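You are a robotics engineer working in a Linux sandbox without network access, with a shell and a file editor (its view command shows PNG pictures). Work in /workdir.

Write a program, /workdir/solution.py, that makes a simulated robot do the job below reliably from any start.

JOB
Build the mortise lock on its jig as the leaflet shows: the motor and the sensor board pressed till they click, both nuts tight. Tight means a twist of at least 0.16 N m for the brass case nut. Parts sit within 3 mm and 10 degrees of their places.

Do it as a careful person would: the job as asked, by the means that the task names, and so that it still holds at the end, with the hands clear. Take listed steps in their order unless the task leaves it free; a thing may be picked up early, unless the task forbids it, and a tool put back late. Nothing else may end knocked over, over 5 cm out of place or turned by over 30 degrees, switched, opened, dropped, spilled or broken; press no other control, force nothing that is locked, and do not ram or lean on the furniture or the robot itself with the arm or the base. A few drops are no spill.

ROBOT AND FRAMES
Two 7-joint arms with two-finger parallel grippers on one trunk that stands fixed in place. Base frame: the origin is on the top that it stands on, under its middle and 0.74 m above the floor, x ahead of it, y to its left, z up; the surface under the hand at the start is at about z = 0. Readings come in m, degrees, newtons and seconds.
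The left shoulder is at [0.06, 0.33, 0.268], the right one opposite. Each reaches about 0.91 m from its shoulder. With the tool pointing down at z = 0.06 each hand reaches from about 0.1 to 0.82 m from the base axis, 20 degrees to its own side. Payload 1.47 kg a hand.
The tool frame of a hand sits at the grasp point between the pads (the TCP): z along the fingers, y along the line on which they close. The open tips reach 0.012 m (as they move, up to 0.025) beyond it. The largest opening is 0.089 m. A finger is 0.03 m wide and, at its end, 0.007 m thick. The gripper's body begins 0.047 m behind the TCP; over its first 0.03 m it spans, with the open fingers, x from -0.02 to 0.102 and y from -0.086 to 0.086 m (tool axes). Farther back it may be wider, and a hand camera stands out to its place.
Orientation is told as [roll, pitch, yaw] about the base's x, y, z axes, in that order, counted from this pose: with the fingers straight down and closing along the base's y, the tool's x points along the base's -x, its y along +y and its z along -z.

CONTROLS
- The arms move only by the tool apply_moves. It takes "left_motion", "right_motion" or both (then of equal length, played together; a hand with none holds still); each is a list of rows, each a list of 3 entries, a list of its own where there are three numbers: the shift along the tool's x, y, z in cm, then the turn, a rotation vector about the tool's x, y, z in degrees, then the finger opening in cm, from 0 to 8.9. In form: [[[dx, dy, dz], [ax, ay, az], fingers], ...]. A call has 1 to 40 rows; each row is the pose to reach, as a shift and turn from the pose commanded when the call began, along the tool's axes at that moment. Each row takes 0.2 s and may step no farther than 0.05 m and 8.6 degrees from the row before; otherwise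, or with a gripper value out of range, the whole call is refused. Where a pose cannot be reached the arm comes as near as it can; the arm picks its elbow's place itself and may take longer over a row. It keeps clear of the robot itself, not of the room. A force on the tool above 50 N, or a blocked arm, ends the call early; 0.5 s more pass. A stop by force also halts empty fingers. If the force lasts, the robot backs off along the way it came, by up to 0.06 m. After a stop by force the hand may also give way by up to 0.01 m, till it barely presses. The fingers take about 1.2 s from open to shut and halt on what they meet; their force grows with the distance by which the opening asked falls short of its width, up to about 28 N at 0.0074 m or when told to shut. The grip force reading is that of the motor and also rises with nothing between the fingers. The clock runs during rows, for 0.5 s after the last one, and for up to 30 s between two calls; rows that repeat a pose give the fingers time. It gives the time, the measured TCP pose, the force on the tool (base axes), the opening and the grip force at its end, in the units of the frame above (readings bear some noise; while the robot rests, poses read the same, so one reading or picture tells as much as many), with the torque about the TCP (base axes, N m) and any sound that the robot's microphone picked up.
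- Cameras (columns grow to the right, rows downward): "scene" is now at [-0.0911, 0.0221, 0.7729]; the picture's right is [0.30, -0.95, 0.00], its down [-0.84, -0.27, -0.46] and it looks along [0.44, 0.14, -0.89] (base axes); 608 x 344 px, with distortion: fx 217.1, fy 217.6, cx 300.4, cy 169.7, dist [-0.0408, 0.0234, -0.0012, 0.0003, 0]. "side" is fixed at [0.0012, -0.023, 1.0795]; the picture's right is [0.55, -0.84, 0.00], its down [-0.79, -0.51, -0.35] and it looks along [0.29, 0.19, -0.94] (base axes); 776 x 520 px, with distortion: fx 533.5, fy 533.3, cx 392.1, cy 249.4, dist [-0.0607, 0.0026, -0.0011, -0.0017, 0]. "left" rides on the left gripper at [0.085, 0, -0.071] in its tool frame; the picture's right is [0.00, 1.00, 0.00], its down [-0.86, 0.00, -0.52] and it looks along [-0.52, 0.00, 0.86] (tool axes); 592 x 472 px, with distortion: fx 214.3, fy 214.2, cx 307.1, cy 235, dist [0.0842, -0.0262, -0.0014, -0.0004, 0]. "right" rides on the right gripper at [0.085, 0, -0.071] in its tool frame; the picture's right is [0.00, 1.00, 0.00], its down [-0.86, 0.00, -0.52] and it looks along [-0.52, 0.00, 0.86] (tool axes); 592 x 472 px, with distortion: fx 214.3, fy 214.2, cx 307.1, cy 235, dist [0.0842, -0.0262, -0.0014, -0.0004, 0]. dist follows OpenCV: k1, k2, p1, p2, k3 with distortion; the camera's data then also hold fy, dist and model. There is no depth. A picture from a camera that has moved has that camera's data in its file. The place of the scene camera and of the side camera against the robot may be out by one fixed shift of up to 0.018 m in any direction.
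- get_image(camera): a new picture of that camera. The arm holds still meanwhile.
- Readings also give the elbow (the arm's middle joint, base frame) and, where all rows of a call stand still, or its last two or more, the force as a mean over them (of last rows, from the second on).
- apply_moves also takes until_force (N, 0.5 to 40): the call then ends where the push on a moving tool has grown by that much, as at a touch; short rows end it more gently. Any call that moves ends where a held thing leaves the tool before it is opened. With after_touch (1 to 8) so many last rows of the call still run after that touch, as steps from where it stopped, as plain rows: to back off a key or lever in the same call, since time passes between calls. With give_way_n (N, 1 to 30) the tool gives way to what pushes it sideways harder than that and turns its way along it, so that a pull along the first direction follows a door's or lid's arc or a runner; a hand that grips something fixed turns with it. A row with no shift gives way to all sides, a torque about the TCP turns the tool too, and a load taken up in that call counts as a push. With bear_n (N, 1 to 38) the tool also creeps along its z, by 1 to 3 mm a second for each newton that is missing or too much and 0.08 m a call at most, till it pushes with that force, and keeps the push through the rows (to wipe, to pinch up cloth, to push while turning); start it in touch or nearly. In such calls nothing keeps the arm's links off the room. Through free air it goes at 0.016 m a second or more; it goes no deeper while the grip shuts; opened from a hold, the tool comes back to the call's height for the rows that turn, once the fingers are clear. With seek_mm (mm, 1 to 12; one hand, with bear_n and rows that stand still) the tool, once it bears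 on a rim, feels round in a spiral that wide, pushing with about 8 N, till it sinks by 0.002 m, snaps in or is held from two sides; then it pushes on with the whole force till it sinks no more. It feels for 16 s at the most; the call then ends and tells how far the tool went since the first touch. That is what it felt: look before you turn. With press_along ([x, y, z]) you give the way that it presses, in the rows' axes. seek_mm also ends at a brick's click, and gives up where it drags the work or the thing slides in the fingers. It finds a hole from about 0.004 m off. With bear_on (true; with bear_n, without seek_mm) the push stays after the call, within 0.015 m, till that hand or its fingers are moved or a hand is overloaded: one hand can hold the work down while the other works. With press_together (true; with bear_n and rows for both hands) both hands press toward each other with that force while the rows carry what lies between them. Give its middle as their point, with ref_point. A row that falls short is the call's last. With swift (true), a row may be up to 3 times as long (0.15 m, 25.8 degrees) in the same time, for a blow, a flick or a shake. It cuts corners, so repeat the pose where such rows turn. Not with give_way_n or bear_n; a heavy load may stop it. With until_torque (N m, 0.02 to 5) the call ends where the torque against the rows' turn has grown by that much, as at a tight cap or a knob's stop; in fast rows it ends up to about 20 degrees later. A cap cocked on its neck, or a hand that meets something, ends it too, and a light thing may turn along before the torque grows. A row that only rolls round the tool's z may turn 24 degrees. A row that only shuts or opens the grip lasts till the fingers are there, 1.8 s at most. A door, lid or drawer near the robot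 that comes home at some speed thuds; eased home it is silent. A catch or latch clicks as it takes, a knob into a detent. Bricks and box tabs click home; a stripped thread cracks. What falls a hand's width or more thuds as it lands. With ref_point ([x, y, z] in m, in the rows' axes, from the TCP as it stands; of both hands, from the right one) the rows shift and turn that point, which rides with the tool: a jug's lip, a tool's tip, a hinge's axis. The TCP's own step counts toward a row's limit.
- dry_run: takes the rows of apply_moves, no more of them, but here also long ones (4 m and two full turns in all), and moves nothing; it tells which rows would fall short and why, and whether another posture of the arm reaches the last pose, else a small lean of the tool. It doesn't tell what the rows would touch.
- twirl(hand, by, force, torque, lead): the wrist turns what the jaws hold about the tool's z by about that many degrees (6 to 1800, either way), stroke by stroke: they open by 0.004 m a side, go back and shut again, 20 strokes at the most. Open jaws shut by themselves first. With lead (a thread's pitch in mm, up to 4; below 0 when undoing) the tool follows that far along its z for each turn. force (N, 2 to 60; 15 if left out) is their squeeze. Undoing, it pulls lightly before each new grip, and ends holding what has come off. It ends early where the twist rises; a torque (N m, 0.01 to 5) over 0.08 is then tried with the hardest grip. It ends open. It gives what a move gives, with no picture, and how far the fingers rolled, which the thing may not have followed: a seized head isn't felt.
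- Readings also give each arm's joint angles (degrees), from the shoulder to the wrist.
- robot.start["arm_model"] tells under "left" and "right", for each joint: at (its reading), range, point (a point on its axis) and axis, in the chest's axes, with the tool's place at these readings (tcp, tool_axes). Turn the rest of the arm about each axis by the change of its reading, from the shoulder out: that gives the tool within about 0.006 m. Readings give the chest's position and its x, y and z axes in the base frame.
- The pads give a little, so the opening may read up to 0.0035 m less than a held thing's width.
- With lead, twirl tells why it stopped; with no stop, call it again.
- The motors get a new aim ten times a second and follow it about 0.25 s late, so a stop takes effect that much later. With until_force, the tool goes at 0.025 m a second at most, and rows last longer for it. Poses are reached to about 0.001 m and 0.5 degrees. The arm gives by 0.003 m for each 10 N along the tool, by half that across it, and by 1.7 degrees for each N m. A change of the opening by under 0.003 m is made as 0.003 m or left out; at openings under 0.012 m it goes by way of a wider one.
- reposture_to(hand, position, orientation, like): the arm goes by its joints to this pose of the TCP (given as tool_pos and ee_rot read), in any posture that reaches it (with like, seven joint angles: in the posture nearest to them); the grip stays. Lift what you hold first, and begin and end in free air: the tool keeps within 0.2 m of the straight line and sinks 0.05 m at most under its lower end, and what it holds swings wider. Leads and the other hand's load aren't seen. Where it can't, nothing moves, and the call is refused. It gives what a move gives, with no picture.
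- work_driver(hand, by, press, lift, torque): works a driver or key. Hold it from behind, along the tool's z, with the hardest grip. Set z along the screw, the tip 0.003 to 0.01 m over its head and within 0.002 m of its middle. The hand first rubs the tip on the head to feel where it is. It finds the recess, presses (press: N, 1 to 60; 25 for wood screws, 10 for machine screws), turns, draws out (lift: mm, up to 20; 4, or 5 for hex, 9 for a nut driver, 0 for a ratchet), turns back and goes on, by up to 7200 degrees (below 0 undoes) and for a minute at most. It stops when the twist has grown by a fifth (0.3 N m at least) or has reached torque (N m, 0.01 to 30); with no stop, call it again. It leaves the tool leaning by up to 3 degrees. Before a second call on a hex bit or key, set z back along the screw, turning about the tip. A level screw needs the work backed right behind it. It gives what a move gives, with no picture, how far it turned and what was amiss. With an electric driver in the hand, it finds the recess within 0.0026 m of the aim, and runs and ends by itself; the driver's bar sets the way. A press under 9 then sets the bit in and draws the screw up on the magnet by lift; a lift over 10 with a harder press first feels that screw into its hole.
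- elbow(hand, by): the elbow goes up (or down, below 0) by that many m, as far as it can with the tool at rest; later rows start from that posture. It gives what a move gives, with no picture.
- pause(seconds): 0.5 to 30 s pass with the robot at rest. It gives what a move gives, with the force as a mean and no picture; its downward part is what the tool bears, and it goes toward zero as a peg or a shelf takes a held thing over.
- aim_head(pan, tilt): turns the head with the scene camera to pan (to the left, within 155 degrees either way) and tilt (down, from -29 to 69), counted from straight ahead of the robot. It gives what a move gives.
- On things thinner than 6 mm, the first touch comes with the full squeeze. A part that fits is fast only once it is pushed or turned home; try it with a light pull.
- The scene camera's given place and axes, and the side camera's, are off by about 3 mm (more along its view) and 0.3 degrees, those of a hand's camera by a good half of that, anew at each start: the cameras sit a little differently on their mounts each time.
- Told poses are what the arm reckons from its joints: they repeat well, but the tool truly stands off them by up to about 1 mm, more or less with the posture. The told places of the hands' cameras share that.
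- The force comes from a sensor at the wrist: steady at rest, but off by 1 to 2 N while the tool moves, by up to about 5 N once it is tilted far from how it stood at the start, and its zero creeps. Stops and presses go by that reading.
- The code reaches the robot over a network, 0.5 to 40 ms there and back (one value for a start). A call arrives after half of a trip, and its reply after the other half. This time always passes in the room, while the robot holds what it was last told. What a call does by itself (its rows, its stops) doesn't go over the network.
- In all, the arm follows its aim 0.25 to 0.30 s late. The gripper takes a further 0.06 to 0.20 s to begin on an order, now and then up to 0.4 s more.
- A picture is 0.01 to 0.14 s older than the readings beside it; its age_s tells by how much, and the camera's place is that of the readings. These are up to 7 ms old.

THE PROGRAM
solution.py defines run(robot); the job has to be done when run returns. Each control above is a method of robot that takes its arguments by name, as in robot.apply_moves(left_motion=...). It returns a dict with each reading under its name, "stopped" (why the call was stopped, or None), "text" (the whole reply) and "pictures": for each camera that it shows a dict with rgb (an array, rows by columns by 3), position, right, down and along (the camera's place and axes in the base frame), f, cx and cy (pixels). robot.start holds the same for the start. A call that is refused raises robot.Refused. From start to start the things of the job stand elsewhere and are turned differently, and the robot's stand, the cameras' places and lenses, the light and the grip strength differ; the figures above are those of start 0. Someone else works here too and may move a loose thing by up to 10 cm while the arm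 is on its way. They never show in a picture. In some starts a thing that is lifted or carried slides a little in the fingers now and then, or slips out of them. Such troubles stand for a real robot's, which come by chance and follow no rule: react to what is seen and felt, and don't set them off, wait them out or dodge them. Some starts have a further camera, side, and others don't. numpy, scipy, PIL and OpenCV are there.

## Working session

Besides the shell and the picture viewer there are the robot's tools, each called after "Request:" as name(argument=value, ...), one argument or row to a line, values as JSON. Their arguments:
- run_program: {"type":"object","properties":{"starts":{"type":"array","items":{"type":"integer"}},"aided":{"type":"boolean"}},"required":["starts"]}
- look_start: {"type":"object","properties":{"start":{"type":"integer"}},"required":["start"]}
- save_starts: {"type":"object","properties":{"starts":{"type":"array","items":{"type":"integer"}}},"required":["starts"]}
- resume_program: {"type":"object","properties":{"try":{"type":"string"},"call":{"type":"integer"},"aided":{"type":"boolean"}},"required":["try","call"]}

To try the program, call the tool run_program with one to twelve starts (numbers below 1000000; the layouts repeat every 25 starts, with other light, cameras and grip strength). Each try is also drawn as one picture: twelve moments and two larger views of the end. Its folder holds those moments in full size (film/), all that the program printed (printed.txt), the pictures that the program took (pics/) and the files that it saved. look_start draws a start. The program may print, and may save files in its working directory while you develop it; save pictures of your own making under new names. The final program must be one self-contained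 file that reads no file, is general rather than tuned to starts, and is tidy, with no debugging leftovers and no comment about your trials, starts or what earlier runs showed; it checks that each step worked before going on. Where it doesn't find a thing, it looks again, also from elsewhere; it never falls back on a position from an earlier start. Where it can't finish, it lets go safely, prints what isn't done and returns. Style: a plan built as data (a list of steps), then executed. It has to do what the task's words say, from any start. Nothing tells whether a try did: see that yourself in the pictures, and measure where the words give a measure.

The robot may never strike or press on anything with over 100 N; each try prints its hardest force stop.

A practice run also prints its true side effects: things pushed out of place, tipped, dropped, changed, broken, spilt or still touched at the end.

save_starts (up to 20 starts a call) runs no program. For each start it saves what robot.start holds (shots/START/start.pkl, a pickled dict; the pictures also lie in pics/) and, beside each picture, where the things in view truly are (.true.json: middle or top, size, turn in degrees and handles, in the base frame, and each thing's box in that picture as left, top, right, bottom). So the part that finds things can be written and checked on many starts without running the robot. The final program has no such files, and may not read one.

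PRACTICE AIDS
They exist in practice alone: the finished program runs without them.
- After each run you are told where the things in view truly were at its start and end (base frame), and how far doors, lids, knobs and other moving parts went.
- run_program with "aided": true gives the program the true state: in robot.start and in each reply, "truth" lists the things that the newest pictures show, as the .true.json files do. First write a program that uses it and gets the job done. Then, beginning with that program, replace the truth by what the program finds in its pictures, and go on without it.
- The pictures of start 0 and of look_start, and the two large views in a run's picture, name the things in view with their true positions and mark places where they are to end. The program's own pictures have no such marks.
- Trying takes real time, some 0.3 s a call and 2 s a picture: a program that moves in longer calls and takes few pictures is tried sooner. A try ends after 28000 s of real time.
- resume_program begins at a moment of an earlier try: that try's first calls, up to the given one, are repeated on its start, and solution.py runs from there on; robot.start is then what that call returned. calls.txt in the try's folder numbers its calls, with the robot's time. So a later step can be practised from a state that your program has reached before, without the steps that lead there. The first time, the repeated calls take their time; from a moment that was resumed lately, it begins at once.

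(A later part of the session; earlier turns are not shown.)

```bash
cd /workdir; cat src/d_*.py
```

```text
# ---------------------------------------------------------------- finding things by colour and outline

# Ranges of log(red / green), log(blue / green) and log brightness, all measured against the mat.
COLOURS = {
    'mat': (-0.2, 0.2, -0.08, 0.08, -1.2, 0.4),
    'black': (0.35, 0.7, 0.1, 0.4, -3.0, -0.65),
    'grey': (0.48, 0.62, 0.24, 0.38, -0.5, 0.4),
    'steel': (0.45, 0.65, 0.15, 0.36, -0.5, 1.2),
    'white': (0.53, 0.66, 0.17, 0.32, 0.42, 1.2),
    'print': (0.45, 1.1, -0.2, 0.36, -1.5, 1.2),
    'brass': (0.6, 0.92, -1.2, -0.1, -0.8, 1.2),
    'yellow': (0.58, 0.82, -1.0, -0.3, -0.3, 1.2),
    'bronze': (0.8, 1.05, -0.35, -0.08, -1.1, 0.3),
    'orange': (0.95, 1.4, -0.65, -0.12, -0.4, 0.8),
    'card': (0.75, 1.25, -0.8, -0.15, -0.8, 0.9),
    'red': (1.15, 2.6, -0.12, 0.25, -0.9, 0.6),
    'blue': (-0.2, 0.25, 0.65, 1.2, -0.8, 0.6),
    'green': (-1.5, -0.4, -0.55, -0.15, -1.3, 0.1),
}


def colour_image(view, colour):
    """How well each pixel fits a colour, from 0 to 1."""
    if not view.colours:
        rgb = view.rgb + 4
        green = (rgb[..., 0] < 0.74 * rgb[..., 1]) & (rgb[..., 2] < 0.92 * rgb[..., 1]) & (view.free > 0)
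        mat = np.median(rgb[green], 0) if green.any() else np.array([65.0, 114.0, 86.0])
        logs = np.log(rgb / mat)
        view.colours['measures'] = np.array([logs[..., 0] - logs[..., 1], logs[..., 2] - logs[..., 1],
                                             np.log((rgb / mat * [0.48, 1, 0.67]).max(2))], np.float16)
    if colour not in view.colours:
        measures, ranges = view.colours['measures'].astype(np.float32), np.reshape(COLOURS[colour], (3, 2))
        miss = sum(((m - np.clip(m, *r)) / soft) ** 2 for m, r, soft in zip(measures, ranges, (0.12, 0.1, 0.25)))
        view.colours[colour] = (255 * np.exp(-miss)).astype(np.uint8)
    return view.colours[colour] / np.float32(255)


def same_hue(view, area):
    """How well each pixel's hue agrees with the commonest one in an area, from 0 to 1."""
    miss = 0.0
    for ratio in view.colours['measures'][:2]:
        ratio = cv2.GaussianBlur(ratio.astype(np.float32), (0, 0), 1)
        counts, bounds = np.histogram(ratio[area], np.arange(-1.5, 2, 0.005))
        miss += ((ratio - bounds[ndimage.gaussian_filter1d(1.0 * counts, 2).argmax()]) / 0.045) ** 4
    return np.exp(-miss)


def cover_up(view, mask, pieces, placement, grow=0):
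    """Clears the pixels of a mask that some pieces cover."""
    for piece in pieces:
        points = apply(inv(view.pose) @ placement, piece.points)
        if (points[:, 2] < 10).any():
            a, b = points[points[:, 2] >= 10, None], points[None, points[:, 2] < 10]
            points = np.r_[a[:, 0], (a + (b - a) * (a[..., 2:] - 10) / (a[..., 2:] - b[..., 2:])).reshape(-1, 3)]
        if len(points):
            outline = cv2.convexHull(np.round(view.project(points)).astype(np.int32))
            cv2.fillConvexPoly(mask, outline, 0)
            if grow:
                cv2.polylines(mask, [outline], True, 0, 2 * grow)


class Chart:
    """What some pictures show on a level plane, cell by cell."""
    CELL = 2.0

    def __init__(self, views, z):
        eyes = np.array([v.pose[:3, 3] for v in views])
        reach = np.maximum(1.5 * eyes[:, 2:], 200)
        self.z, self.corner = z, (eyes[:, :2] - reach).min(0)
        self.size = np.ceil(((eyes[:, :2] + reach).max(0) - self.corner) / self.CELL).astype(int) + 1
        self.weight, self.sheets, self.layers = np.zeros(self.size, np.float32), [], {}
        for view, eye, r in zip(views, eyes, reach):
            window = tuple(slice(a, b) for a, b in zip(self.cells(eye[:2] - r), self.cells(eye[:2] + r)))
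            xy = self.corner + self.CELL * np.moveaxis(np.mgrid[window], 0, -1)
            points = np.dstack([xy, np.full(xy.shape[:2], z)])
            uv = view.pixels(points).astype(np.float32)
            distance = norm(points - eye, axis=2)
            weight = view.look_up(view.free, uv) * ((eye[2] - z) / distance) ** 4 * (250 / distance) ** 2
            self.weight[window] += weight
            self.sheets.append((view, window, uv, weight.astype(np.float32)))

    def cells(self, xy):
        return np.clip(np.round((xy - self.corner) / self.CELL).astype(int), 0, self.size - 1)

    def table(self):
        """The cells within the outline of the mat."""
        mat = ndimage.binary_opening(self.layer('mat', True) > 0.6, iterations=3)
        inside = np.zeros(self.size, np.uint8)
        if mat.any():
            cv2.fillConvexPoly(inside, cv2.convexHull(np.argwhere(mat)[:, ::-1].astype(np.int32)), 1)
        return inside > 0

    def spots(self):
        """Points all over the mat, each with the radius of bare mat around it."""
        mat = ndimage.binary_closing(self.layer('mat', True) > 0.5, iterations=2)
        radius, table = self.CELL * ndimage.distance_transform_edt(mat)[::10, ::10], self.table[::10, ::10]
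        return level(self.corner + 10 * self.CELL * np.argwhere(table), radius[table])

    def taken(self, things):
        """The cells that known things fill."""
        cells = np.zeros(self.size, np.uint8)
        for thing in things:
            for piece in thing.shape.solids:
                points = apply(thing.pose, piece.points)
                if points[:, 2].max() > self.z - 4:
                    outline = np.round((points[:, :2] - self.corner) / self.CELL).astype(np.int32)
                    cv2.fillConvexPoly(cells, cv2.convexHull(outline[:, ::-1].copy()), 1)
        return cells > 0

    def layer(self, colour, any_view=False):
        """A colour's fit in each cell: the mean of the pictures, or the best of them."""
        if (colour, any_view) not in self.layers:
            layer = np.zeros(self.size, np.float32)
            for view, window, uv, weight in self.sheets:
                seen = view.look_up(colour_image(view, colour), uv)
                if any_view:
                    layer[window] = np.maximum(layer[window], seen * (weight > 0))
                else:
                    layer[window] += seen * weight / (self.weight[window] + 1e-9)
            self.layers[colour, any_view] = layer
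        return self.layers[colour, any_view]


@functools.cache
def stencil(shape):
    """Sample points on a shape's top, by colour, and on a ring around it."""
    size = (shape.high - shape.low)[:2]
    step, band = max(1.0, np.sqrt(size.prod()) / 30), 1.5 + size.max() / 80
    axes = [np.arange(a - 3 * band, b + 3 * band, step) for a, b in zip(shape.low[:2], shape.high[:2])]
    grid = level(np.stack(np.meshgrid(*axes), -1).reshape(-1, 2), 0.0)
    outside, colours = np.full(len(grid), np.inf), np.full(len(grid), '', object)
    for piece in sorted((p for p in shape.pieces if p.colour or p.flat), key=lambda p: p.points[:, 2].max()):
        if np.ptp(piece.points[:, :2], axis=0).min() > 0:
            sides = ConvexHull(piece.points[:, :2]).equations
            gap = (grid[:, :2] @ sides[:, :2].T + sides[:, 2]).max(1)
            outside = np.minimum(outside, gap)
            colours[gap < 0] = np.where(gap[gap < 0] < -0.6 * band, piece.colour, '')
            grid[gap < 0, 2] = piece.points[:, 2].max() - max(np.ptp(piece.points[:, 2]) - 20, 0) / 2
    groups = {c: grid[colours == c] for c in sorted(set(colours) - {'', 'green'})}
    shuffle = np.random.default_rng(0).permutation
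    ring = grid[(outside > band) & (outside < 3 * band)]
    return {c: shuffle(g)[:120 // len(groups)] for c, g in groups.items()}, shuffle(ring)[:160]


def colour_match(views, shape, placement):
    """How well a shape's top shows its colours at this pose, from 0 to 1."""
    shares = []
    for colour, points in stencil(shape)[0].items():
        fit, count = 0.0, 0
        for view in views:
            uv = view.pixels(apply(placement, points))[None]
            seen = view.look_up(view.free, uv) > 0
            fit += view.look_up(colour_image(view, colour), uv)[seen].sum()
            count += seen.sum()
        shares.append((fit + 0.5) / (count + 2))
    return float(np.exp(np.mean(np.log(shares))))


def tint(views, shape, placement):
    """How well the lit and the black faces show their colours, however the shape lies, from 0 to 1."""
    points, normals, colours = shape.facets
    up, shares = (normals @ placement[2, :3] > 0.5) | (colours == 'black'), []
    for colour in set(colours[up]) - {'green'}:
        uvs = [view.pixels(apply(placement, points[up & (colours == colour)]))[None] for view in views]
        shares.append(np.mean([v.look_up(colour_image(v, colour), uv) for v, uv in zip(views, uvs)]) + 0.02)
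    return float(np.exp(np.mean(np.log(shares)))) if shares else 0.3


def clearest(views, shape, placement, count):
    """The pictures that show a thing best."""
    points = apply(placement, shape.points)

    def worth(view):
        ray = points.mean(0) - view.pose[:3, 3]
        return view.look_up(view.free, view.pixels(points)[None]).mean() * ray[2] ** 2 / norm(ray) ** 4

    return sorted((v for v in views if worth(v) > 0), key=worth, reverse=True)[:count]


@dataclass(eq=False)
class Thing:
    """Something on the table, and how to search for it."""
    name: str
    period: float = 360.0       # the turn after which it looks the same; 0 if it is round
    levels: tuple = (10,)       # heights over its foot at which it shows its colours
    foot: float = 0.0           # the height at which it rests
    ground: tuple = ('mat',)    # the colours around it; none for any but its own
    stand: str = ''             # what it stands on or in at first
    tall: bool = False          # furniture: it hides things, and faces the robot
    roll: float = 360.0         # the turn about its y axis after which it looks the same
    pose: np.ndarray = None
    last: np.ndarray = None     # its pose before it was lost

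    def lose(self):
        if self.pose is not None:
            self.pose, self.last = None, self.pose

    @property
    def shape(self):
        return SHAPES[self.name]

    @property
    def large(self):
        return (self.shape.high - self.shape.low).max() > 150

    def twins(self):
        """The turns that leave it looking the same."""
        return np.array([pose(yaw=yaw) @ about(self.shape.middle, [0, 0, 0, 0, roll, 0])
                         for yaw in np.arange(0, 360, self.period or 7.5) for roll in np.arange(0, 360, self.roll)])

    def righted(self, placement):
        """The most upright of the poses that look the same."""
        poses = placement @ self.twins
        return poses[(poses[:, 2, 2] - 0.1 * np.abs(poses[:, 2, 0])).argmax()]

    def rest_tilts(self):
        return np.array([tilt_of(self.righted(rest)) for rest in self.shape.rests])

    def lay(self, placement):
        """Takes a pose as its own; one that is about upright is taken as just that."""
        self.pose = self.righted(placement)
        if tilt_of(self.pose) < 7:
            x, y, z = apply(self.pose, self.shape.middle) - apply(pose(yaw=yaw_of(self.pose)), self.shape.middle)
            self.foot = z if z > 2.5 else 0.0
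            self.pose = pose(x, y, self.foot, yaw_of(self.pose))

    def alike(self, one, other, distance, angle):
        """Tells whether two of its poses look the same, to within a distance and an angle."""
        turns = np.einsum('ij,nij->n', one[:3, :3], (other @ self.twins)[:, :3, :3])
        return (norm(apply(one, self.shape.middle) - apply(other, self.shape.middle)) < distance
                and turns.max() > 1 + 2 * np.cos(np.radians(angle)))

    @property
    def stands(self):
        return self.pose is not None and tilt_of(self.pose) < 0.01 and abs(self.pose[2, 3] - self.foot) < 3

    def near(self, low, high):
        """Tells whether it may come within 50 mm of a box."""
        middle = apply(self.pose, self.shape.middle)
        half = np.abs(self.pose[:3, :3]) @ (self.shape.high - self.shape.middle)
        return np.maximum(low - middle - half, middle - half - high).max() < 50

    def clearance(self, points):
        return self.shape.clearance(apply(inv(self.pose), points), inv(self.pose)[:3, 2])


class Search:
    """Looks for things in one set of pictures."""

    def __init__(self, views):
        self.views, self.charts = views, {}

    def find(self, thing, others, hints=(), allowed=None):
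        """The best fit of a thing that keeps clear of the others, at allowed points; hints are poses worth trying."""
        self.charts = {z: self.charts.get(z) or Chart(self.views, z) for z in np.add(thing.levels, thing.foot)}
        charts, shape, best = list(self.charts.values()), thing.shape, Fit()
        prior, reach = ([10, 10, 0, 0, 0, 4], 12) if thing.large else ([4, 4, 0, 0, 0, 8 if thing.period else 0], 6)
        candidates = self._candidates(charts, thing, charts[0].taken(others), allowed)
        top = max((score for score, _ in candidates), default=0.0)
        for score, guess in [(max(top, 0.5), upright(hint)) for hint in hints] + candidates:
            guess[2, 3] = thing.foot
            views = clearest(self.views, shape, guess, 6 if thing.large else 3)
            if not views:
                continue
            fit = fit_pose(shape, views, guess, prior, reach)
            fit = fit_pose(shape, views, fit.pose, prior, reach / 2 + 1)
            middle = apply(fit.pose, [[*shape.middle[:2], shape.high[2] / 2]])
            colour = colour_match(views, shape, fit.pose) if not thing.tall else 1.0
            trace('candidate', thing.name, score, fit.match, colour, untwist(fit.pose))
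            fit.worth = score * colour * fit.match ** 2
            if fit.worth > best.worth and min(other.clearance(middle)[0] for other in others) > 0:
                best = fit
        return best if best.worth > (0.01 if thing.large else 0.035) else Fit()

    @staticmethod
    def _candidates(charts, thing, taken, allowed):
        """The places and turns at which a thing's stencil best fits the charts."""
        (groups, ring), chart = stencil(thing.shape), charts[0]
        unknown = taken | (chart.weight == 0)
        inside = {c: np.min([np.where(k.weight > 0, k.layer(c), chart.layer(c)) * (1 - 0.8 * k.layer('mat', True))
                             for k in charts], 0) for c in groups}
        key = min(groups, key=lambda c: inside[c].sum())
        around = np.max([chart.layer(g, True) for g in thing.ground], 0) if thing.ground else 1 - inside[key]
        anchor = groups[key][norm(groups[key] - groups[key].mean(0), axis=1).argmin(), :2]
        radius = norm(thing.shape.points[:, :2] - anchor, axis=1).max()
        stride, margin = int(1 + radius / 45), int((radius + 40) / chart.CELL)
        free = chart.table & ~taken
        likely = ndimage.maximum_filter((inside[key] > 0.25) & free, int(radius / 2) if thing.large else 1) & free
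        seeds = np.argwhere(likely[::stride, ::stride]) * stride
        if allowed and len(seeds):
            seeds = seeds[allowed(chart.corner + chart.CELL * seeds)]
        if not len(seeds):
            return []

        def evidence(fit, doubt, blind):
            fit = np.pad(np.where(unknown, blind, fit), margin, constant_values=blind)
            return np.log(doubt + (1 - doubt) * fit).astype(np.float32).ravel()

        tests = [(points, evidence(inside[c], 0.08, 0.3) / len(groups)) for c, points in groups.items()]
        tests.append((ring, evidence(around, 0.15, 0.6)))
        pitch = np.array([chart.size[1] + 2 * margin, 1])
        start, xy, period = (seeds + margin) @ pitch, chart.corner + chart.CELL * seeds, max(thing.period, 1)
        spacing = 15 if radius < 20 else 10 if radius < 60 else 5
        yaws = np.arange(-120, -59, 3) if thing.tall else np.arange(0, period, spacing)
        scores, found = np.ones((len(yaws), len(seeds))), []
        for row, yaw in zip(scores, yaws):
            for points, layer in tests:
                steps = np.round((points[:, :2] - anchor) @ pose(yaw=yaw)[:2, :2].T / chart.CELL).astype(int)
                row *= np.exp(layer[start[:, None] + steps @ pitch].mean(1))
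        while len(found) < 6 and scores.max() > max([0.1] + [0.55 * score for score, _ in found]):
            i, j = np.unravel_index(scores.argmax(), scores.shape)
            found.append((scores[i, j], pose(*xy[j], 0, yaws[i]) @ pose(*-anchor)))
            alike = np.abs(wrap(yaws - yaws[i], period)) < 40
            scores[np.ix_(alike, norm(xy - xy[j], axis=1) < max(10, radius / 2))] = 0
        return found


class Traces:
    """What some pictures show of a part that may lie anywhere and any way up."""

    def __init__(self, views, part, others, hints=()):
        self.views, self.part, self.others, self.random = views, part, others, np.random.default_rng(0)
        self.hints = hints              # poses in which the part may well rest
        points, normals, colours = part.shape.facets
        chosen = self.random.permutation(np.flatnonzero(colours != 'green'))[:150]
        self.samples, self.normals = points[chosen], normals[chosen]
        self.odds = [self._odds(view, set(colours[chosen])) for view in views]

    def _odds(self, view, colours):
        """Log odds, pixel by pixel, that a picture shows the part and not what is known to be there."""
        clear = {}
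        for thing in self.others:
            for piece in thing.shape.pieces:
                if piece.colour and not thing.tall:
                    cover_up(view, clear.setdefault(piece.colour, view.free.copy()), [piece], thing.pose, 1)
        usual = {colour: colour_image(view, colour) * (1 - mask) for colour, mask in clear.items()}
        if 'grey' in usual:
            usual['grey'] *= same_hue(view, usual['grey'] * view.free > 0.5)
        usual = np.max([colour_image(view, 'mat'), *usual.values()], 0)
        own = np.max([colour_image(view, colour) for colour in colours], 0)
        return cv2.blur(np.log((0.3 + 0.7 * own) / (0.15 + 0.85 * usual)) * view.free, (3, 3))

    def odds_at(self, points, normals=None):
        """The mean odds, over the pictures, of a table of points; with normals, each counts by the area it shows."""
        total, weights = np.zeros(points.shape[:-1]), 0.5
        for view, odds in zip(self.views, self.odds):
            uv, rays = view.pixels(points), view.pose[:3, 3] - points
            distance = norm(rays, axis=-1)
            shown = 1 if normals is None else 4 * np.maximum((rays * normals).sum(-1), 0) / distance
            weight = view.look_up(view.free, uv) * (250 / distance) ** 2
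            total, weights = total + weight * shown * view.look_up(odds, uv), weights + weight
        return total / weights

    def clearance(self, points):
        return np.min([thing.clearance(points) for thing in self.others if not thing.tall], 0)

    def places(self, spots, count):
        """The likeliest places around some spots on the table."""
        x, y = (np.arange(a - 30, b + 30, 4.0) for a, b in zip(spots.min(0), spots.max(0)))
        grid = np.stack(np.meshgrid(x, y, np.arange(4.0, 56, 6), indexing='ij'), -1)
        inside = KDTree(spots).query(grid[:, :, 0, :2])[0] < 30
        odds = self.odds_at(grid.reshape(len(x), -1, 3)).reshape(grid.shape[:3]) * inside[..., None]
        size = np.sort(self.part.shape.high - self.part.shape.low)[1]
        gaps = self.clearance(grid[odds > 0])
        odds[odds > 0] *= (gaps > -3) & (np.minimum(gaps, grid[odds > 0, 2]) < 12 + size / 2)
        odds, places = ndimage.gaussian_filter(odds, (size / 16, size / 16, 0.5)), []
        while len(places) < count and odds.max() > 0.15:
            places.append(grid[np.unravel_index(odds.argmax(), odds.shape)])
            odds[norm(grid[:, :, 0, :2] - places[-1][:2], axis=2) < 12 + size] = 0
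        return places

    def score(self, poses):
        """How well each of many poses covers the part's traces, and keeps above the table."""
        turns = poses[:, :3, :3].transpose(0, 2, 1)
        points = self.samples @ turns + poses[:, None, :3, 3]
        return self.odds_at(points, self.normals @ turns).mean(1) + 0.2 * np.minimum(points[..., 2].min(1) + 1, 0)

    def _stir(self, poses, sizes):
        """Poses shifted and turned at random."""
        moved, middles = poses.copy(), poses[:, :3, :3] @ self.part.shape.middle
        steps = self.random.normal(0, sizes, (len(poses), 6))
        spins = Rotation.from_rotvec(steps[:, 3:], degrees=True)
        moved[:, :3, :3] = spins.as_matrix() @ poses[:, :3, :3]
        moved[:, :3, 3] += middles - spins.apply(middles) + steps[:, :3]
        return moved

    def _guesses(self, place, rests, freedom):
        """Unlike poses that cover the traces around a place, starting from rests on the table."""
        freedom = np.array(freedom)
        poses = self._stir(rests[self.random.integers(len(rests), size=200)], freedom * [0, 0, 0, 25, 25, 0])
        poses = self._stir(poses, [0, 0, 0, 0, 0, 1000])
        spots = self.samples[self.random.integers(len(self.samples), size=len(poses))]
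        poses[:, :3, 3] += (place - np.einsum('nij,nj->ni', poses[:, :3, :3], spots) - poses[:, :3, 3]) * freedom[:3]
        scores = self.score(poses)
        for size in np.geomspace(6, 0.6, 45):
            moved = self._stir(poses, size * freedom * [1, 1, 1, 2.5, 2.5, 2.5])
            gains = self.score(moved) - scores
            poses[gains > 0], scores = moved[gains > 0], scores + np.maximum(gains, 0)
            best = np.argsort(-scores)[:int(len(poses) * 0.98)]
            poses, scores = poses[best], scores[best]
        guesses = []
        for T in poses:
            if len(guesses) < 6 and not any(self.part.alike(T, G, 6, 25) for G in guesses):
                guesses.append(T)
        return guesses

    def _support(self, placement):
        """How likely the part is to stay in a pose: it must touch something, and alone it lies low and steady."""
        shape, points = self.part.shape, apply(placement, self.part.shape.facets[0])
        gaps, low = self.clearance(points), points[:, 2].min()
        steady = (shape.rests[:, 2, :3] @ placement[2, :3]).max() > np.cos(np.radians(10))
        alone = np.exp(-(low / 4) ** 2) * (1 if steady else 0.5)
        propped = 0.9 * np.exp(-(max(gaps.min(), 0) / 4) ** 2 - (min(low, 0) / 4) ** 2)
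        lowest = (shape.rests[:, 2] @ [*shape.centre, 1]).min() / (apply(placement, shape.centre)[2] - low)
        known = any(self.part.alike(placement, hint, 3, 8) for hint in self.hints)
        return max(max(alone, propped) * (gaps > -2.5).mean() ** 3 * lowest ** 0.15, 0.8 * known)

    def _settle(self, guess, freedom=(1,) * 6):
        """The fit of the part's edges near a guess, with its worth."""
        shape, fit = self.part.shape, Fit(pose=guess)
        for reach in (6, 4):
            prior = np.maximum(freedom, 0.2) * reach / [2, 2, 2, 0.6, 0.6, 0.6]
            fit = fit_pose(shape, self.views, fit.pose, prior, reach)
        scale = np.mean([v.focal[0] / norm(apply(fit.pose, shape.middle) - v.pose[:3, 3]) for v in self.views])
        shown = fit.length / (scale * len(self.views) * 2 * (shape.high - shape.low).sum())
        score, colour = self.score(fit.pose[None])[0], tint(self.views, shape, fit.pose)
        fit.worth = (max(fit.match - 0.15, 0) * self._support(fit.pose)
                     * np.sqrt(shown * np.sqrt(colour) * np.clip(0.5 + 0.4 * score, 0, None)))
        trace('guess', self.part, fit, score, colour, shown, self._support(fit.pose))
        return fit

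    def locate(self, spots):
        """The best fit of the part around some spots; large parts stay right way up."""
        shape = self.part.shape
        rests, fits = shape.rests, [self._settle(hint) for hint in self.hints]
        for place in self.places(spots, 3):
            for some, freedom in ((rests[:1], (1, 1, 0, 0, 0, 1)), (rests[1:], (1, 1, 0, 0, 0, 1)),
                                  (rests[:1], (1, 1, 1, 0, 0, 1)), (rests[:1], (1,) * 6), (rests, (1,) * 6)):
                fits += [self._settle(guess, freedom) for guess in self._guesses(place, some, freedom)]
        for fit in sorted(fits, key=lambda fit: -fit.worth)[:3]:
            flips = [fit.pose @ about(np.r_[shape.middle[:2], shape.centre[2]], turn) for turn in 180 * np.eye(6)[3:]]
            fits += map(self._settle, [*flips, *self._stir(np.array([fit.pose] * 5), [1.5, 1.5, 1.5, 9, 9, 9])])
        fits = [fit for fit in fits if not self.part.large or tilt_of(fit.pose) < 60]
        return max(fits, key=lambda fit: fit.worth, default=Fit())
```

```bash
cd /workdir; cat src/h_*.py
```

```text
# ---------------------------------------------------------------- carrying out the steps

@dataclass
class Way:
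    """How a part is to be taken."""
    cost: float
    arm: Arm
    tool: np.ndarray            # the tool in the part's frame as it lies
    width: float
    opening: float
    squares: bool = False
    turn: float = 0.0           # the part's turn from how it lies to how it is seated, where it is symmetric
    stroke: np.ndarray = None   # the way that the hand then goes, where it only rakes the part


def tightness(gap):
    return np.inf if gap < 0.2 else 2.0 / min(gap, 5.0) - 0.4


class Job(Bench):
    """The steps of the plan, each tried anew until its part is found in its seat."""

    def __init__(self, robot):
        super().__init__(robot)
        self.troubles = (Setback, robot.Refused, ValueError)    # the last comes from a fit with nothing to go on
        self.step = self.part = None    # the step in hand and its part
        self.misses = []                # tool poses at which a grip has failed in this step
        self.slides = 0                 # how often its part has seemed to slide in the fingers
        self.tight = False              # whether its part has been screwed tight

    def loose(self, name):
        return next(thing for thing in self.things if thing.name == name and thing not in self.fitted)

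    def seat(self, step, turn=0.0):
        return self.jig.pose @ pose(*step.seat, turn)

    def straddle(self, part, tool, width):
        """The cost of bringing the open fingers down around a part, and the opening for it."""
        if apply(tool, hand_skin(width)[:, :3])[:, 2].min() < -1.5:
            return np.inf, width
        tools = [tool @ pose(z=-back) for back in ((2,) if tool[2, 2] < -0.99 else (2, 25, 60))]
        failed = likeness(tool, self.misses, 20)
        return min((tightness(self.room(tools, width + spare, part) - 0.5) + cost + 2 * failed, width + spare)
                   for spare, cost in ((10, 0), (5, 0.6)))

    def ways(self, step, part):
        """The ways in which the hand fits both around the part and into the lock."""
        grip, ways = step.grip, []
        for rank, tool in grip.tools() if tilt_of(part.pose) < 50 else ():
            rank += 0.3 * (apply(inv(tool), part.shape.centre)[0] < -3)
            takes, sets = [], []
            for turn in np.arange(0, 360, part.period or 15):
                there, here = pose(z=step.drop) @ self.seat(step, turn) @ tool, part.pose @ pose(yaw=turn) @ tool
                sets.append((there, tightness(self.room([there], grip.width + 4, part)), turn))
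                takes.append((here, *self.straddle(part, here, grip.width), turn))
            for arm in self.arms:
                best = [sorted((cost + arm.strain(T), *rest) for T, cost, *rest in options)[:2]
                        for options in (takes, sets)]
                for (cost, opening, turn), (more, seat_turn) in itertools.product(*best):
                    ways.append(Way(rank + cost + more, arm, pose(yaw=turn) @ tool, grip.width, opening,
                                    grip.squares, seat_turn - turn))
        return [way for way in ways if way.cost < np.inf]

    def rough_ways(self, part, phase):
        """Ways to take a part that only serve to move it or to set it upright."""
        options, ways = [], []
        for cost, tool, width in pinches(part, phase):
            strains = [(strain, arm) for arm in self.arms if (strain := arm.strain(part.pose @ tool)) < np.inf]
            if strains and self.room([part.pose @ tool @ pose(z=-2)], width + 5, part) > 0.7:
                cost += best_rest(part, tool, width)[0]
                options += [(cost + strain, arm, tool, width) for strain, arm in strains if cost < np.inf]
        for cost, arm, tool, width in sorted(options, key=lambda option: option[0]):
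            more, opening = self.straddle(part, part.pose @ tool, width)
            if more < np.inf:
                ways.append(Way(cost + more, arm, tool, width, opening))
            if len(ways) == 60:
                break
        return ways

    def rakes(self, arm, part):
        """Ways to set the end of the held bar behind a part, each with a stroke that draws it toward open mat."""
        points, others = apply(part.pose, part.shape.facets[0][::4]), self.known(part, arm.held)
        middle, bar = points.mean(0), apply(arm.hold, skin_of(arm.held.shape))
        end, random, ways = bar[bar[:, 2] > bar[:, 2].max() - 2].mean(0), np.random.default_rng(len(self.misses)), []
        snug = min(min(thing.clearance(points).min() for thing in others), 0) - 0.5
        for stroke in level(disc(0, 0, 1), 0.0):
            if min(thing.clearance(points + stroke * far).min() for thing in others for far in (15, 35, STROKE)) < snug:
                continue
            beyond = middle + 100 * stroke
            cramped = (norm(beyond - self.jig.pose[:3, 3]) / 10
                       - min(50, *(thing.clearance(beyond[None])[0] for thing in others if thing.tall))) / 10
            for yaw, lean in zip(random.uniform(0, 360, 600), random.uniform(-42, 42, (600, 2))):
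                tool = hand_pose(0, 0, 0, yaw, lean)
                tool[:3, 3] = *(middle - apply(tool, end))[:2], points[:, 2].min() + 2.5 - apply(tool, bar)[:, 2].min()
                while part.clearance(apply(tool, bar)).min() < 3.5:
                    tool[:3, 3] -= 1.5 * stroke
                if (strain := arm.strain(tool)) < np.inf and self.room([tool], arm.width, arm=arm) > 0.7:
                    tools = [raised(tool, 20), raised(tool, 40)]
                    tools += [pose(*stroke * far) @ tool for far in (0, 25, STROKE)]
                    askew = wrap(yaw - np.degrees(np.arctan2(stroke[1], stroke[0])), 90)
                    cost = (3 * tightness(self.room(tools, arm.width, part, arm) - 0.5) + cramped + strain
                            + 5 * abs(tool[:3, 2] @ stroke) + abs(askew) / 45)
                    ways.append(Way(cost, arm, inv(part.pose) @ tool, 0, 0, stroke=stroke))
        return [way for way in ways if way.cost < np.inf]

    def choose(self, part, ways, step=None):
        """The best of the ways that its arm can follow, or None."""
        for way in sorted(ways, key=lambda way: way.cost)[:60]:
            self.take_turn(way.arm)
            here = part.pose @ way.tool
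            stops = [aloft(here, 110), raised(here, 30), here, pose(z=30) @ here]
            if step:
                there = self.seat(step, way.turn) @ way.tool
                stops += [raised(there, 60), there]
            if way.arm.reaches(stops):
                trace('way', way, here, stops[-1])
                return way
        return None

    def two_looks(self, arm, tool, rise):
        """Pictures from just before a pose and from straight over it, where the hand ends."""
        near = self.lifted(arm, tool, rise)
        options = (self.lifted(arm, near @ pose(x, y)) for x, y in ((-65, 0), (-20, 50), (-20, -50)))
        free = (T for T in options if arm.strain(T) < np.inf and self.room([T], arm.span, arm=arm) > 3)
        far = next((T for T in free if arm.reaches([near, T, near])), raised(near, 50))
        return [self.look(arm, far), self.look(arm, near)]

    @staticmethod
    def descend(arm, goal):
        """Feels its way down to a pose; tells how far over it the hand has stopped."""
        if not arm.feel(aloft(goal, arm.aim[2, 3]), raised(goal, 6), step=4):
            arm.feel(goal)
        return arm.tool[2, 3] - goal[2, 3]

    def grip(self, part, way):
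        """Looks at a part closely and grips it; tells whether it lay as the way was planned for."""
        arm, leeway = way.arm, 2.8 + 1.5 * len(self.misses)
        self.draw_back(arm, 0, way.opening)
        self.misses.append(part.pose @ way.tool)
        if not part.stands:
            self.travel(arm, self.lifted(arm, part.pose @ way.tool, 20))
        elif not (self.see(part, self.two_looks(arm, part.pose @ way.tool, 30))
                  and self.room([part.pose @ way.tool @ pose(z=-2)], way.opening, part) > 0):
            self.misses.pop()
            return False
        goal = part.pose @ way.tool
        if self.descend(arm, goal) > leeway:
            raise Setback(f'the fingers met something over the {part.name}')
        arm.set_gap(0)
        trace('gripped', arm, way.width)
        if not max(way.width - 4, SHUT) < arm.opening < way.width + 2:
            raise Setback(f'the {part.name} is not rightly between the fingers')
        # The pads centre the part, and square it if it has flat sides.
        slip = untwist(inv(goal) @ arm.tool)
        hold = inv(way.tool @ pose(slip[0], 0, slip[2], 0 if way.squares else slip[5]))
        arm.held, arm.hold, arm.width, arm.heard = part, hold, max(way.width, arm.opening), ''
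        arm.hold = self.see_held(arm, [arm.picture()], [0.1, 0.1, 0, 0, 0, 1.5 if part.period else 0]).pose
        return True

    def lift(self, arm):
        """Lifts what the hand has gripped, unless it is stuck."""
        rest, name = arm.aim, arm.held.name
        if arm.feel(pose(z=8) @ rest, step=4, force=12):
            self.let_go(arm)
            raise Setback(f'the {name} is stuck')
        self.misses.pop()
        arm.go(self.lifted(arm, pose(z=30) @ rest, gap=10), step=15)

    @staticmethod
    def see_held(arm, views, prior, reach=4.0, start=None):
        """Fits the held part's pose in the tool's frame; the prior is given in the tool's axes."""
        middle, cameras = apply(arm.hold, arm.held.shape.middle) * [0, 0, 1], [inv(v.pose) @ v.tool for v in views]
        fit = fit_edges(arm.held.shape, views, lambda x: [C @ about(middle, x) @ arm.hold for C in cameras],
                        np.maximum(prior, 1e-3), reach, start=start)
        fit.pose = about(middle, fit.x) @ arm.hold
        trace('held', arm, views[-1], fit, start)
        return fit

    def watch_hold(self, arm, views):
        """Measures the held part anew; tells whether it has slid down in the fingers."""
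        shape, view, spin = arm.held.shape, views[-1], bool(arm.held.period)
        fit = self.see_held(arm, views, [0.05, 0.05, 0.05, 0, 0.2, 0.2 * spin])
        starts = [[0, 0, z, 0, pitch, 0] for z in (0, 2.5, 5, 8, 11) for pitch in (0, -7, 7)]
        slid = max((self.see_held(arm, views, [0.2, 0.1, 4, 0, 5, 0.5 * spin], 5, x) for x in starts),
                   key=lambda f: f.match)
        before, after = (view.pixels(apply(view.tool @ T, shape.facets[0])) for T in (arm.hold, slid.pose))
        sunk = (apply(slid.pose, shape.centre) - apply(arm.hold, shape.centre))[2]
        trace('slid', arm, fit, slid, norm(after - before, axis=1).mean())
        better = slid.match - fit.match > max(0.12, 27 / (slid.length + 1))
        sure = better and norm(after - before, axis=1).mean() > 2.5 and sunk > 1
        arm.hold = slid.pose if sure and self.slides < 3 else fit.pose
        return arm.hold is slid.pose

    def let_go(self, arm):
        arm.held.pose, arm.held = arm.tool @ arm.hold, None
        arm.set_gap(arm.width + 4.5)
        arm.go(raised(arm.aim, 6), step=3)
        self.draw_back(arm, 26, arm.gap)

    def spots(self, arm):
        """Places of bare mat with room around them, the nearest to the held part first."""
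        part, here = arm.held, (arm.aim @ arm.hold)[:2, 3]
        radius = norm(part.shape.points - part.shape.centre, axis=1).max()
        distances = cdist(self.table[:, :2], [arm.base, *COLUMNS.values()])
        spots = self.table[(self.table[:, 2] > radius + 14) & (distances[:, 0] < 560) & (distances.min(1) > 240), :2]
        rings = np.concatenate([disc(0, 0, r) for r in np.linspace(0, 1, 5)])
        for thing in self.known(part):
            margin = 80 if thing.tall or thing is self.part else 16
            points = (spots[:, None] + rings * (radius + margin)).reshape(-1, 2)
            spots = spots[thing.clearance(level(points, 1.0)).reshape(-1, len(rings)).min(1) > 4]
        return sorted(spots, key=lambda xy: norm(xy - here))

    def lay_outs(self, arm):
        """Poses of the held part on free spots, as upright as may be and easily taken again, each with the tool's."""
        part = arm.held
        _, rest, release = best_rest(part, inv(arm.hold), arm.width)
        for xy in self.spots(arm)[:60:4]:
            options = []
            for turn in range(0, 360, 30):
                part.pose = pose(*xy, 0, turn) @ rest
                tool = pose(*xy, 0, turn) @ release @ inv(arm.hold)
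                cost = abs(arm.wrist(tool) - arm.wrist(arm.aim)) / 90 + arm.strain(tool)
                cost += self.straddle(part, tool, arm.width)[0]
                if cost < np.inf and part is self.part and part.period:
                    cost += min((way.cost for way in self.ways(self.step, part)), default=20)
                options.append((cost, part.pose, tool))
            for cost, lying, tool in sorted(options, key=lambda option: option[0]):
                if cost < np.inf and arm.reaches([pose(z=30) @ tool, tool, raised(tool, 30)]):
                    yield lying, tool
                    break

    def vacant(self, arm, lying):
        """Tells from a picture whether the mat is still bare where the held part is to lie."""
        view, shape = self.look(arm), arm.held.shape
        cover_up(view, view.free, shape.solids, view.tool @ arm.hold, 8)
        spots = apply(lying, shape.facets[0][::10])[:, None, :2] + disc(0, 0, 10, 8)
        uv = view.pixels(level(spots.reshape(-1, 2), 0.0))[None]
        seen = view.look_up(view.free, uv) > 0
        taken = (view.look_up(colour_image(view, 'mat'), uv)[seen] < 0.2).sum() / (seen.sum() + 20)
        trace('vacant', view, uv[seen], taken)
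        return taken < 0.1

    def set_down(self, arm):
        """Lays the held part on the mat; an early touch counts as the mat once it has come at two spots."""
        part, touches = arm.held, []
        for lying, tool in self.lay_outs(arm):
            with contextlib.suppress(NoWay):
                self.travel(arm, self.lifted(arm, pose(z=30) @ tool))
                if not self.vacant(arm, lying):
                    continue
                arm.feel(pose(z=25) @ tool, pose(z=6) @ tool, step=4) or arm.feel(pose(z=-1.5) @ tool)
                early = arm.tool[2, 3] - tool[2, 3]
                trace('laid', arm, early)
                if early < 3 or any(abs(early - touch) < 1.5 for touch in touches):
                    self.let_go(arm)
                    part.lay(lying)
                    return
                touches.append(early)
                arm.go(pose(z=30) @ tool)
        raise Setback(f'there is no place for the {part.name}')

    def height(self, arm):
        """How high the held part is over the floor of the case."""
        return (inv(self.jig.pose) @ arm.tool @ arm.hold)[2, 3]

    def lower(self, step, way):
        """Carries the held part over its seat and feels it down, a little aside each time that it catches."""
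        arm, low, (x, y, _) = way.arm, step.seat[2] + step.drop, step.seat

        def tool_for(dx, dy, height):
            return upright(self.jig.pose @ pose(x + dx, y + dy, height, way.turn)) @ inv(arm.hold)

        views = self.two_looks(arm, tool_for(0, 0, low), POST_TOP + 6 - low)
        self.see_jig(views)
        if self.watch_hold(arm, views):
            print(f'The {arm.held.name} has slid in the fingers.')
            self.slides += 1
            tool = tool_for(0, 0, low)
            if (step.finish == 'screw' or norm(split(tool)[2]) > 15 or self.room([tool], arm.width + 4, arm.held) < 0.2
                    or not arm.reaches([pose(z=30) @ tool, tool])):
                raise Setback(f'the {arm.held.name} has slid too far in the fingers')
        top = max(self.height(arm), POST_TOP + 2)
        for dx, dy in ((0, 0), (0, -0.4), (0.8, 0), (-0.8, 0), (0, -1.0), (0, 0.8), (1.6, -0.3), (-1.6, -0.3)):
            stops = [tool_for(dx, dy, top)]
            if step.shy:
                stops = [tool_for(dx, dy - 1.3, top), tool_for(dx, dy - 1.3, step.shy + 1), tool_for(dx, dy, step.shy)]
            for force in (5, 10):
                touched = arm.feel(*stops, tool_for(dx, dy, low - (0 if step.drop else 2)), force=force)
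                trace('lowered', arm, step, bool(arm.reply['stopped']), untwist(inv(self.jig.pose) @ arm.tool @ arm.hold))
                if self.height(arm) < low + step.proud:
                    return
                if not touched and self.height(arm) > low + 5:
                    raise Setback(f'the {arm.side} arm does not reach down to the seat')
                stops = []
            top = max(self.height(arm) + 4, (step.shy or 0) + 4)
            arm.go(pose(z=top - self.height(arm)) @ arm.aim)
        raise Setback(f'the {arm.held.name} does not go into its seat')

    def crown(self, arm, step, part):
        """The pose, about where the hand is, in which its shut fingers touch the top of a seated part."""
        (x, y, _), yaw, _ = split(arm.aim)
        return hand_pose(x, y, self.seat(step)[2, 3] + part.shape.high[2] + tip_reach(0), yaw)

    def rocks(self, arm, part):
        """Tells from a run of pictures whether a part is still moving."""
        places = [fit_pose(part.shape, [self.look(arm)], part.pose, [1, 1, 0, 0, 0, 2], 5).x[:2] for _ in range(6)]
        trace('note', 'rocking', np.ptp(places, axis=0))
        return np.ptp(places, axis=0).max() > 0.7

    def place(self, arm, step, part):
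        """Lets the part go in its seat, and stills it with a touch if it rocks; tells whether it is seen there."""
        top, touches = self.crown(arm, step, part), 0
        self.let_go(arm)
        while (seated := self.check(arm, step, part)) and step.rolls and touches < 3 and self.rocks(arm, part):
            print(f'The {part.name} rocks in its seat.')
            self.travel(arm, raised(top, 30))
            arm.set_gap(0)
            arm.feel(raised(top, 8), step=4) or arm.feel(raised(top, -3))
            arm.go(raised(top, 3), step=0.5)
            touches += 1
        return seated

    def press(self, arm, step, part):
        """Presses on the part with the shut fingers, harder and harder, until it clicks."""
        top = self.crown(arm, step, part)
        self.let_go(arm)
        over = arm.aim
        arm.set_gap(0)
        for _ in range(3):
            if 'snap' not in arm.heard:
                arm.feel(raised(top, 8), step=4) or arm.feel(raised(top, -3))
                trace('note', 'press touch', arm.tool[2, 3] - top[2, 3], arm.force)
                while 'snap' not in arm.heard and arm.force[2] < 46 and arm.aim[2, 3] > top[2, 3] - 22:
                    arm.push(np.clip((48 - arm.force[2]) / 3.3, 0.5, 3))
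                    if arm.reply['stopped']:
                        break
                trace('note', 'pressed', arm.tool[2, 3] - top[2, 3], arm.force, arm.heard)
                arm.go(raised(top, 6), over, step=4)
        if 'snap' not in arm.heard:
            raise Setback(f'the {part.name} does not click')
        return True

    def screw(self, arm, step, part):
        """Runs the nut down its post until it is tight; tells whether it is seen down on the cover."""
        start, turns, rolled = arm.aim, self.height(arm) - step.seat[2], 0.0
        part.pose, arm.held = self.seat(step), None
        while rolled < 360 * (turns + 5):
            stopped = arm.twirl(1800, force=15, torque=NUT_TORQUE, lead=1.0)
            rolled += max(arm.reply['fingers rolled'], 100)
            trace('note', 'twirled', self.height(arm), rolled, stopped, arm.heard)
            if stopped:
                break
            arm.go(pose(z=arm.tool[2, 3] - start[2, 3]) @ start)
        arm.go(raised(arm.aim, 6), step=3)
        if not (stopped and 'torque asked' in stopped):
            raise Setback(f'the {part.name} does not get tight')
        self.tight = True
        return self.check(arm, step, part)

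    def check(self, arm, step, part):
        """Tells from two pictures whether a part sits in its seat."""
        self.draw_back(arm, 0, max(arm.gap, 50))
        views = self.glance(arm, [arm.aim, arm.aim @ pose(x=-65)])
        seat = self.seat(step)
        others = [(thing.shape, thing.pose) for thing in (self.jig, *self.fitted)]
        fit = fit_pose(part.shape.behind(seat, others), views, seat, [1, 1, 1, 2, 2, 3 if part.period else 0], 5)
        trace('check', step, part, views, fit, untwist(inv(self.jig.pose) @ fit.pose))
        part.pose = fit.pose
        if fit.match > 0.3 and self.seated(step, part):
            return True
        print(f'The {part.name} is not seen in its seat.')
        part.lose()
        return False

    def seated(self, step, part, proud=0.0):
        """Tells whether a part lies in its seat, or at most so much over it."""
        return any(part.alike(part.pose, pose(z=z) @ self.seat(step), 2.7, 8) for z in np.arange(0, proud + 0.1))

    def attempt(self, step, part):
        """Brings a part a stage nearer to its seat; tells whether it sits there."""
        self.unwind(self.working)
        if part.pose is None:
            self.hunt(part, self.seat(step))
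            if self.seated(step, part) and (step.finish == 'place' or self.tight):
                return True
        way = self.choose(part, self.ways(step, part), step)
        if way is None:
            self.rearrange(part)
            return False
        threaded = step.finish == 'screw' and self.seated(step, part, step.proud)
        if not self.grip(part, way):
            return False
        if not threaded:
            self.lift(way.arm)
            self.lower(step, way)
        return getattr(self, step.finish)(way.arm, step, part)

    def rearrange(self, part):
        """Lays a part so that it can be taken for its seat; failing that, moves a neighbour or rakes the part out."""
        points = apply(part.pose, part.shape.facets[0])
        gaps = {other: other.clearance(points).min() for other in self.known(part, *self.fitted)
                if other.name in [step.part for step in PLAN] and not other.stand}
        neighbours = sorted((other for other in gaps if gaps[other] < 50), key=gaps.get)
        remedies = [functools.partial(self.move, thing, 24 * (thing is part)) for thing in (part, *neighbours)]
        remedies.insert(0 if len(self.misses) % 3 == 2 else len(remedies), functools.partial(self.rake, part))
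        if not any(remedy() for remedy in remedies):
            raise Setback(f'there is no way to take the {part.name}')

    def move(self, part, effort):
        """Tries to take a part and lay it on free mat; tells whether there is a way to."""
        ways, stood = [], part.stands
        for phase in [np.zeros(3), *np.random.default_rng(len(self.misses)).random((effort, 3))]:
            if sum(way.cost < 16 for way in ways) < 10:
                ways += self.rough_ways(part, phase)
        way = self.choose(part, ways)
        if way and self.grip(part, way):
            self.lift(way.arm)
            self.set_down(way.arm)
            if not (stood and part.stands):
                part.lose()
        return way is not None

    def rake(self, part):
        """Draws a part along the mat with the bar, which then goes back; tells whether there is a way to."""
        bar, arm = self.loose('bar'), min(self.arms, key=lambda arm: arm.polar(part.pose[:3, 3])[0])
        if bar.pose is None:
            self.hunt(bar, None)
        if bar is part or not (way := self.choose(bar, [way for way in self.ways(PLAN[-1], bar) if way.arm is arm])):
            return False
        if not self.grip(bar, way):
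            return True
        origin = arm.aim
        self.lift(arm)
        if way := self.choose(part, self.rakes(arm, part)):
            tool = part.pose @ way.tool
            self.misses.append(tool)
            self.travel(arm, self.lifted(arm, tool, 20))
            part.lose()
            self.descend(arm, tool)
            if arm.feel(pose(*STROKE * way.stroke) @ arm.aim, step=3, force=3):
                # A round part wedges under a leaning bar, and rolls on if that rises as it goes.
                arm.feel(pose(*20 * way.stroke[:2], 12) @ arm.aim, step=3, force=8)
            arm.go(self.lifted(arm, arm.aim, 30), step=15)
        self.travel(arm, self.lifted(arm, pose(z=30) @ origin))
        if self.descend(arm, origin) > 3:
            raise Setback('the bar does not go back to its place')
        self.let_go(arm)
        bar.lay(bar.pose)
        return way is not None

    def recover(self):
        """Draws the working hand back into free air, and lays down what it still holds."""
        arm = self.working
        if arm.held and arm.opening < SHUT:
            arm.held.pose, arm.held.last, arm.held = None, arm.tool @ arm.hold, None
        if arm.held:
            arm.width = arm.opening
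        elif arm.gap == 0:
            arm.set_gap(arm.opening + 5)
        goals = self.lifted(arm, arm.aim, 30), self.lifted(arm, pose(z=20) @ arm.aim)
        arm.go(next((goal for goal in goals if arm.reaches([goal])), arm.aim), step=8)
        if arm.held:
            self.set_down(arm)

    def build(self, step):
        """Fits the step's part; after a setback it is looked for anew."""
        part = self.loose(step.part)
        self.step, self.part, self.misses, self.slides, self.tight, trouble = step, part, [], 0, False, None
        for arm in self.arms:
            arm.shortfalls = []
        for attempt in range(1, 25):
            trace('step', self, step, attempt - 1)
            try:
                if trouble:
                    self.recover()
                    part.lose()
                trouble = None
                if self.attempt(step, part):
                    self.fitted[part], part.pose = pose(*step.seat), self.seat(step)
                    print(f'The {part.name} is fitted, at attempt {attempt}.')
                    return
            except self.troubles as setback:
                print(f'Setback: {setback}.')
                trouble = setback
        raise Setback(trouble or f'the {part.name} does not stay in its seat')

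    def withdraw(self):
        """Empties the working hand and parks it."""
        for _ in range(3):
            with contextlib.suppress(*self.troubles):
                self.recover()
                self.travel(self.working, PARKED[self.working.side])
                return


def run(robot):
    job, steps = Job(robot), list(PLAN)
    try:
        job.survey()
        while steps:
            job.build(steps[0])
            steps.pop(0)
    except job.troubles as setback:
        print(f'Stopped because {setback}. Not fitted: {", ".join(step.part for step in steps)}.')
    if job.working:
        job.withdraw()
```

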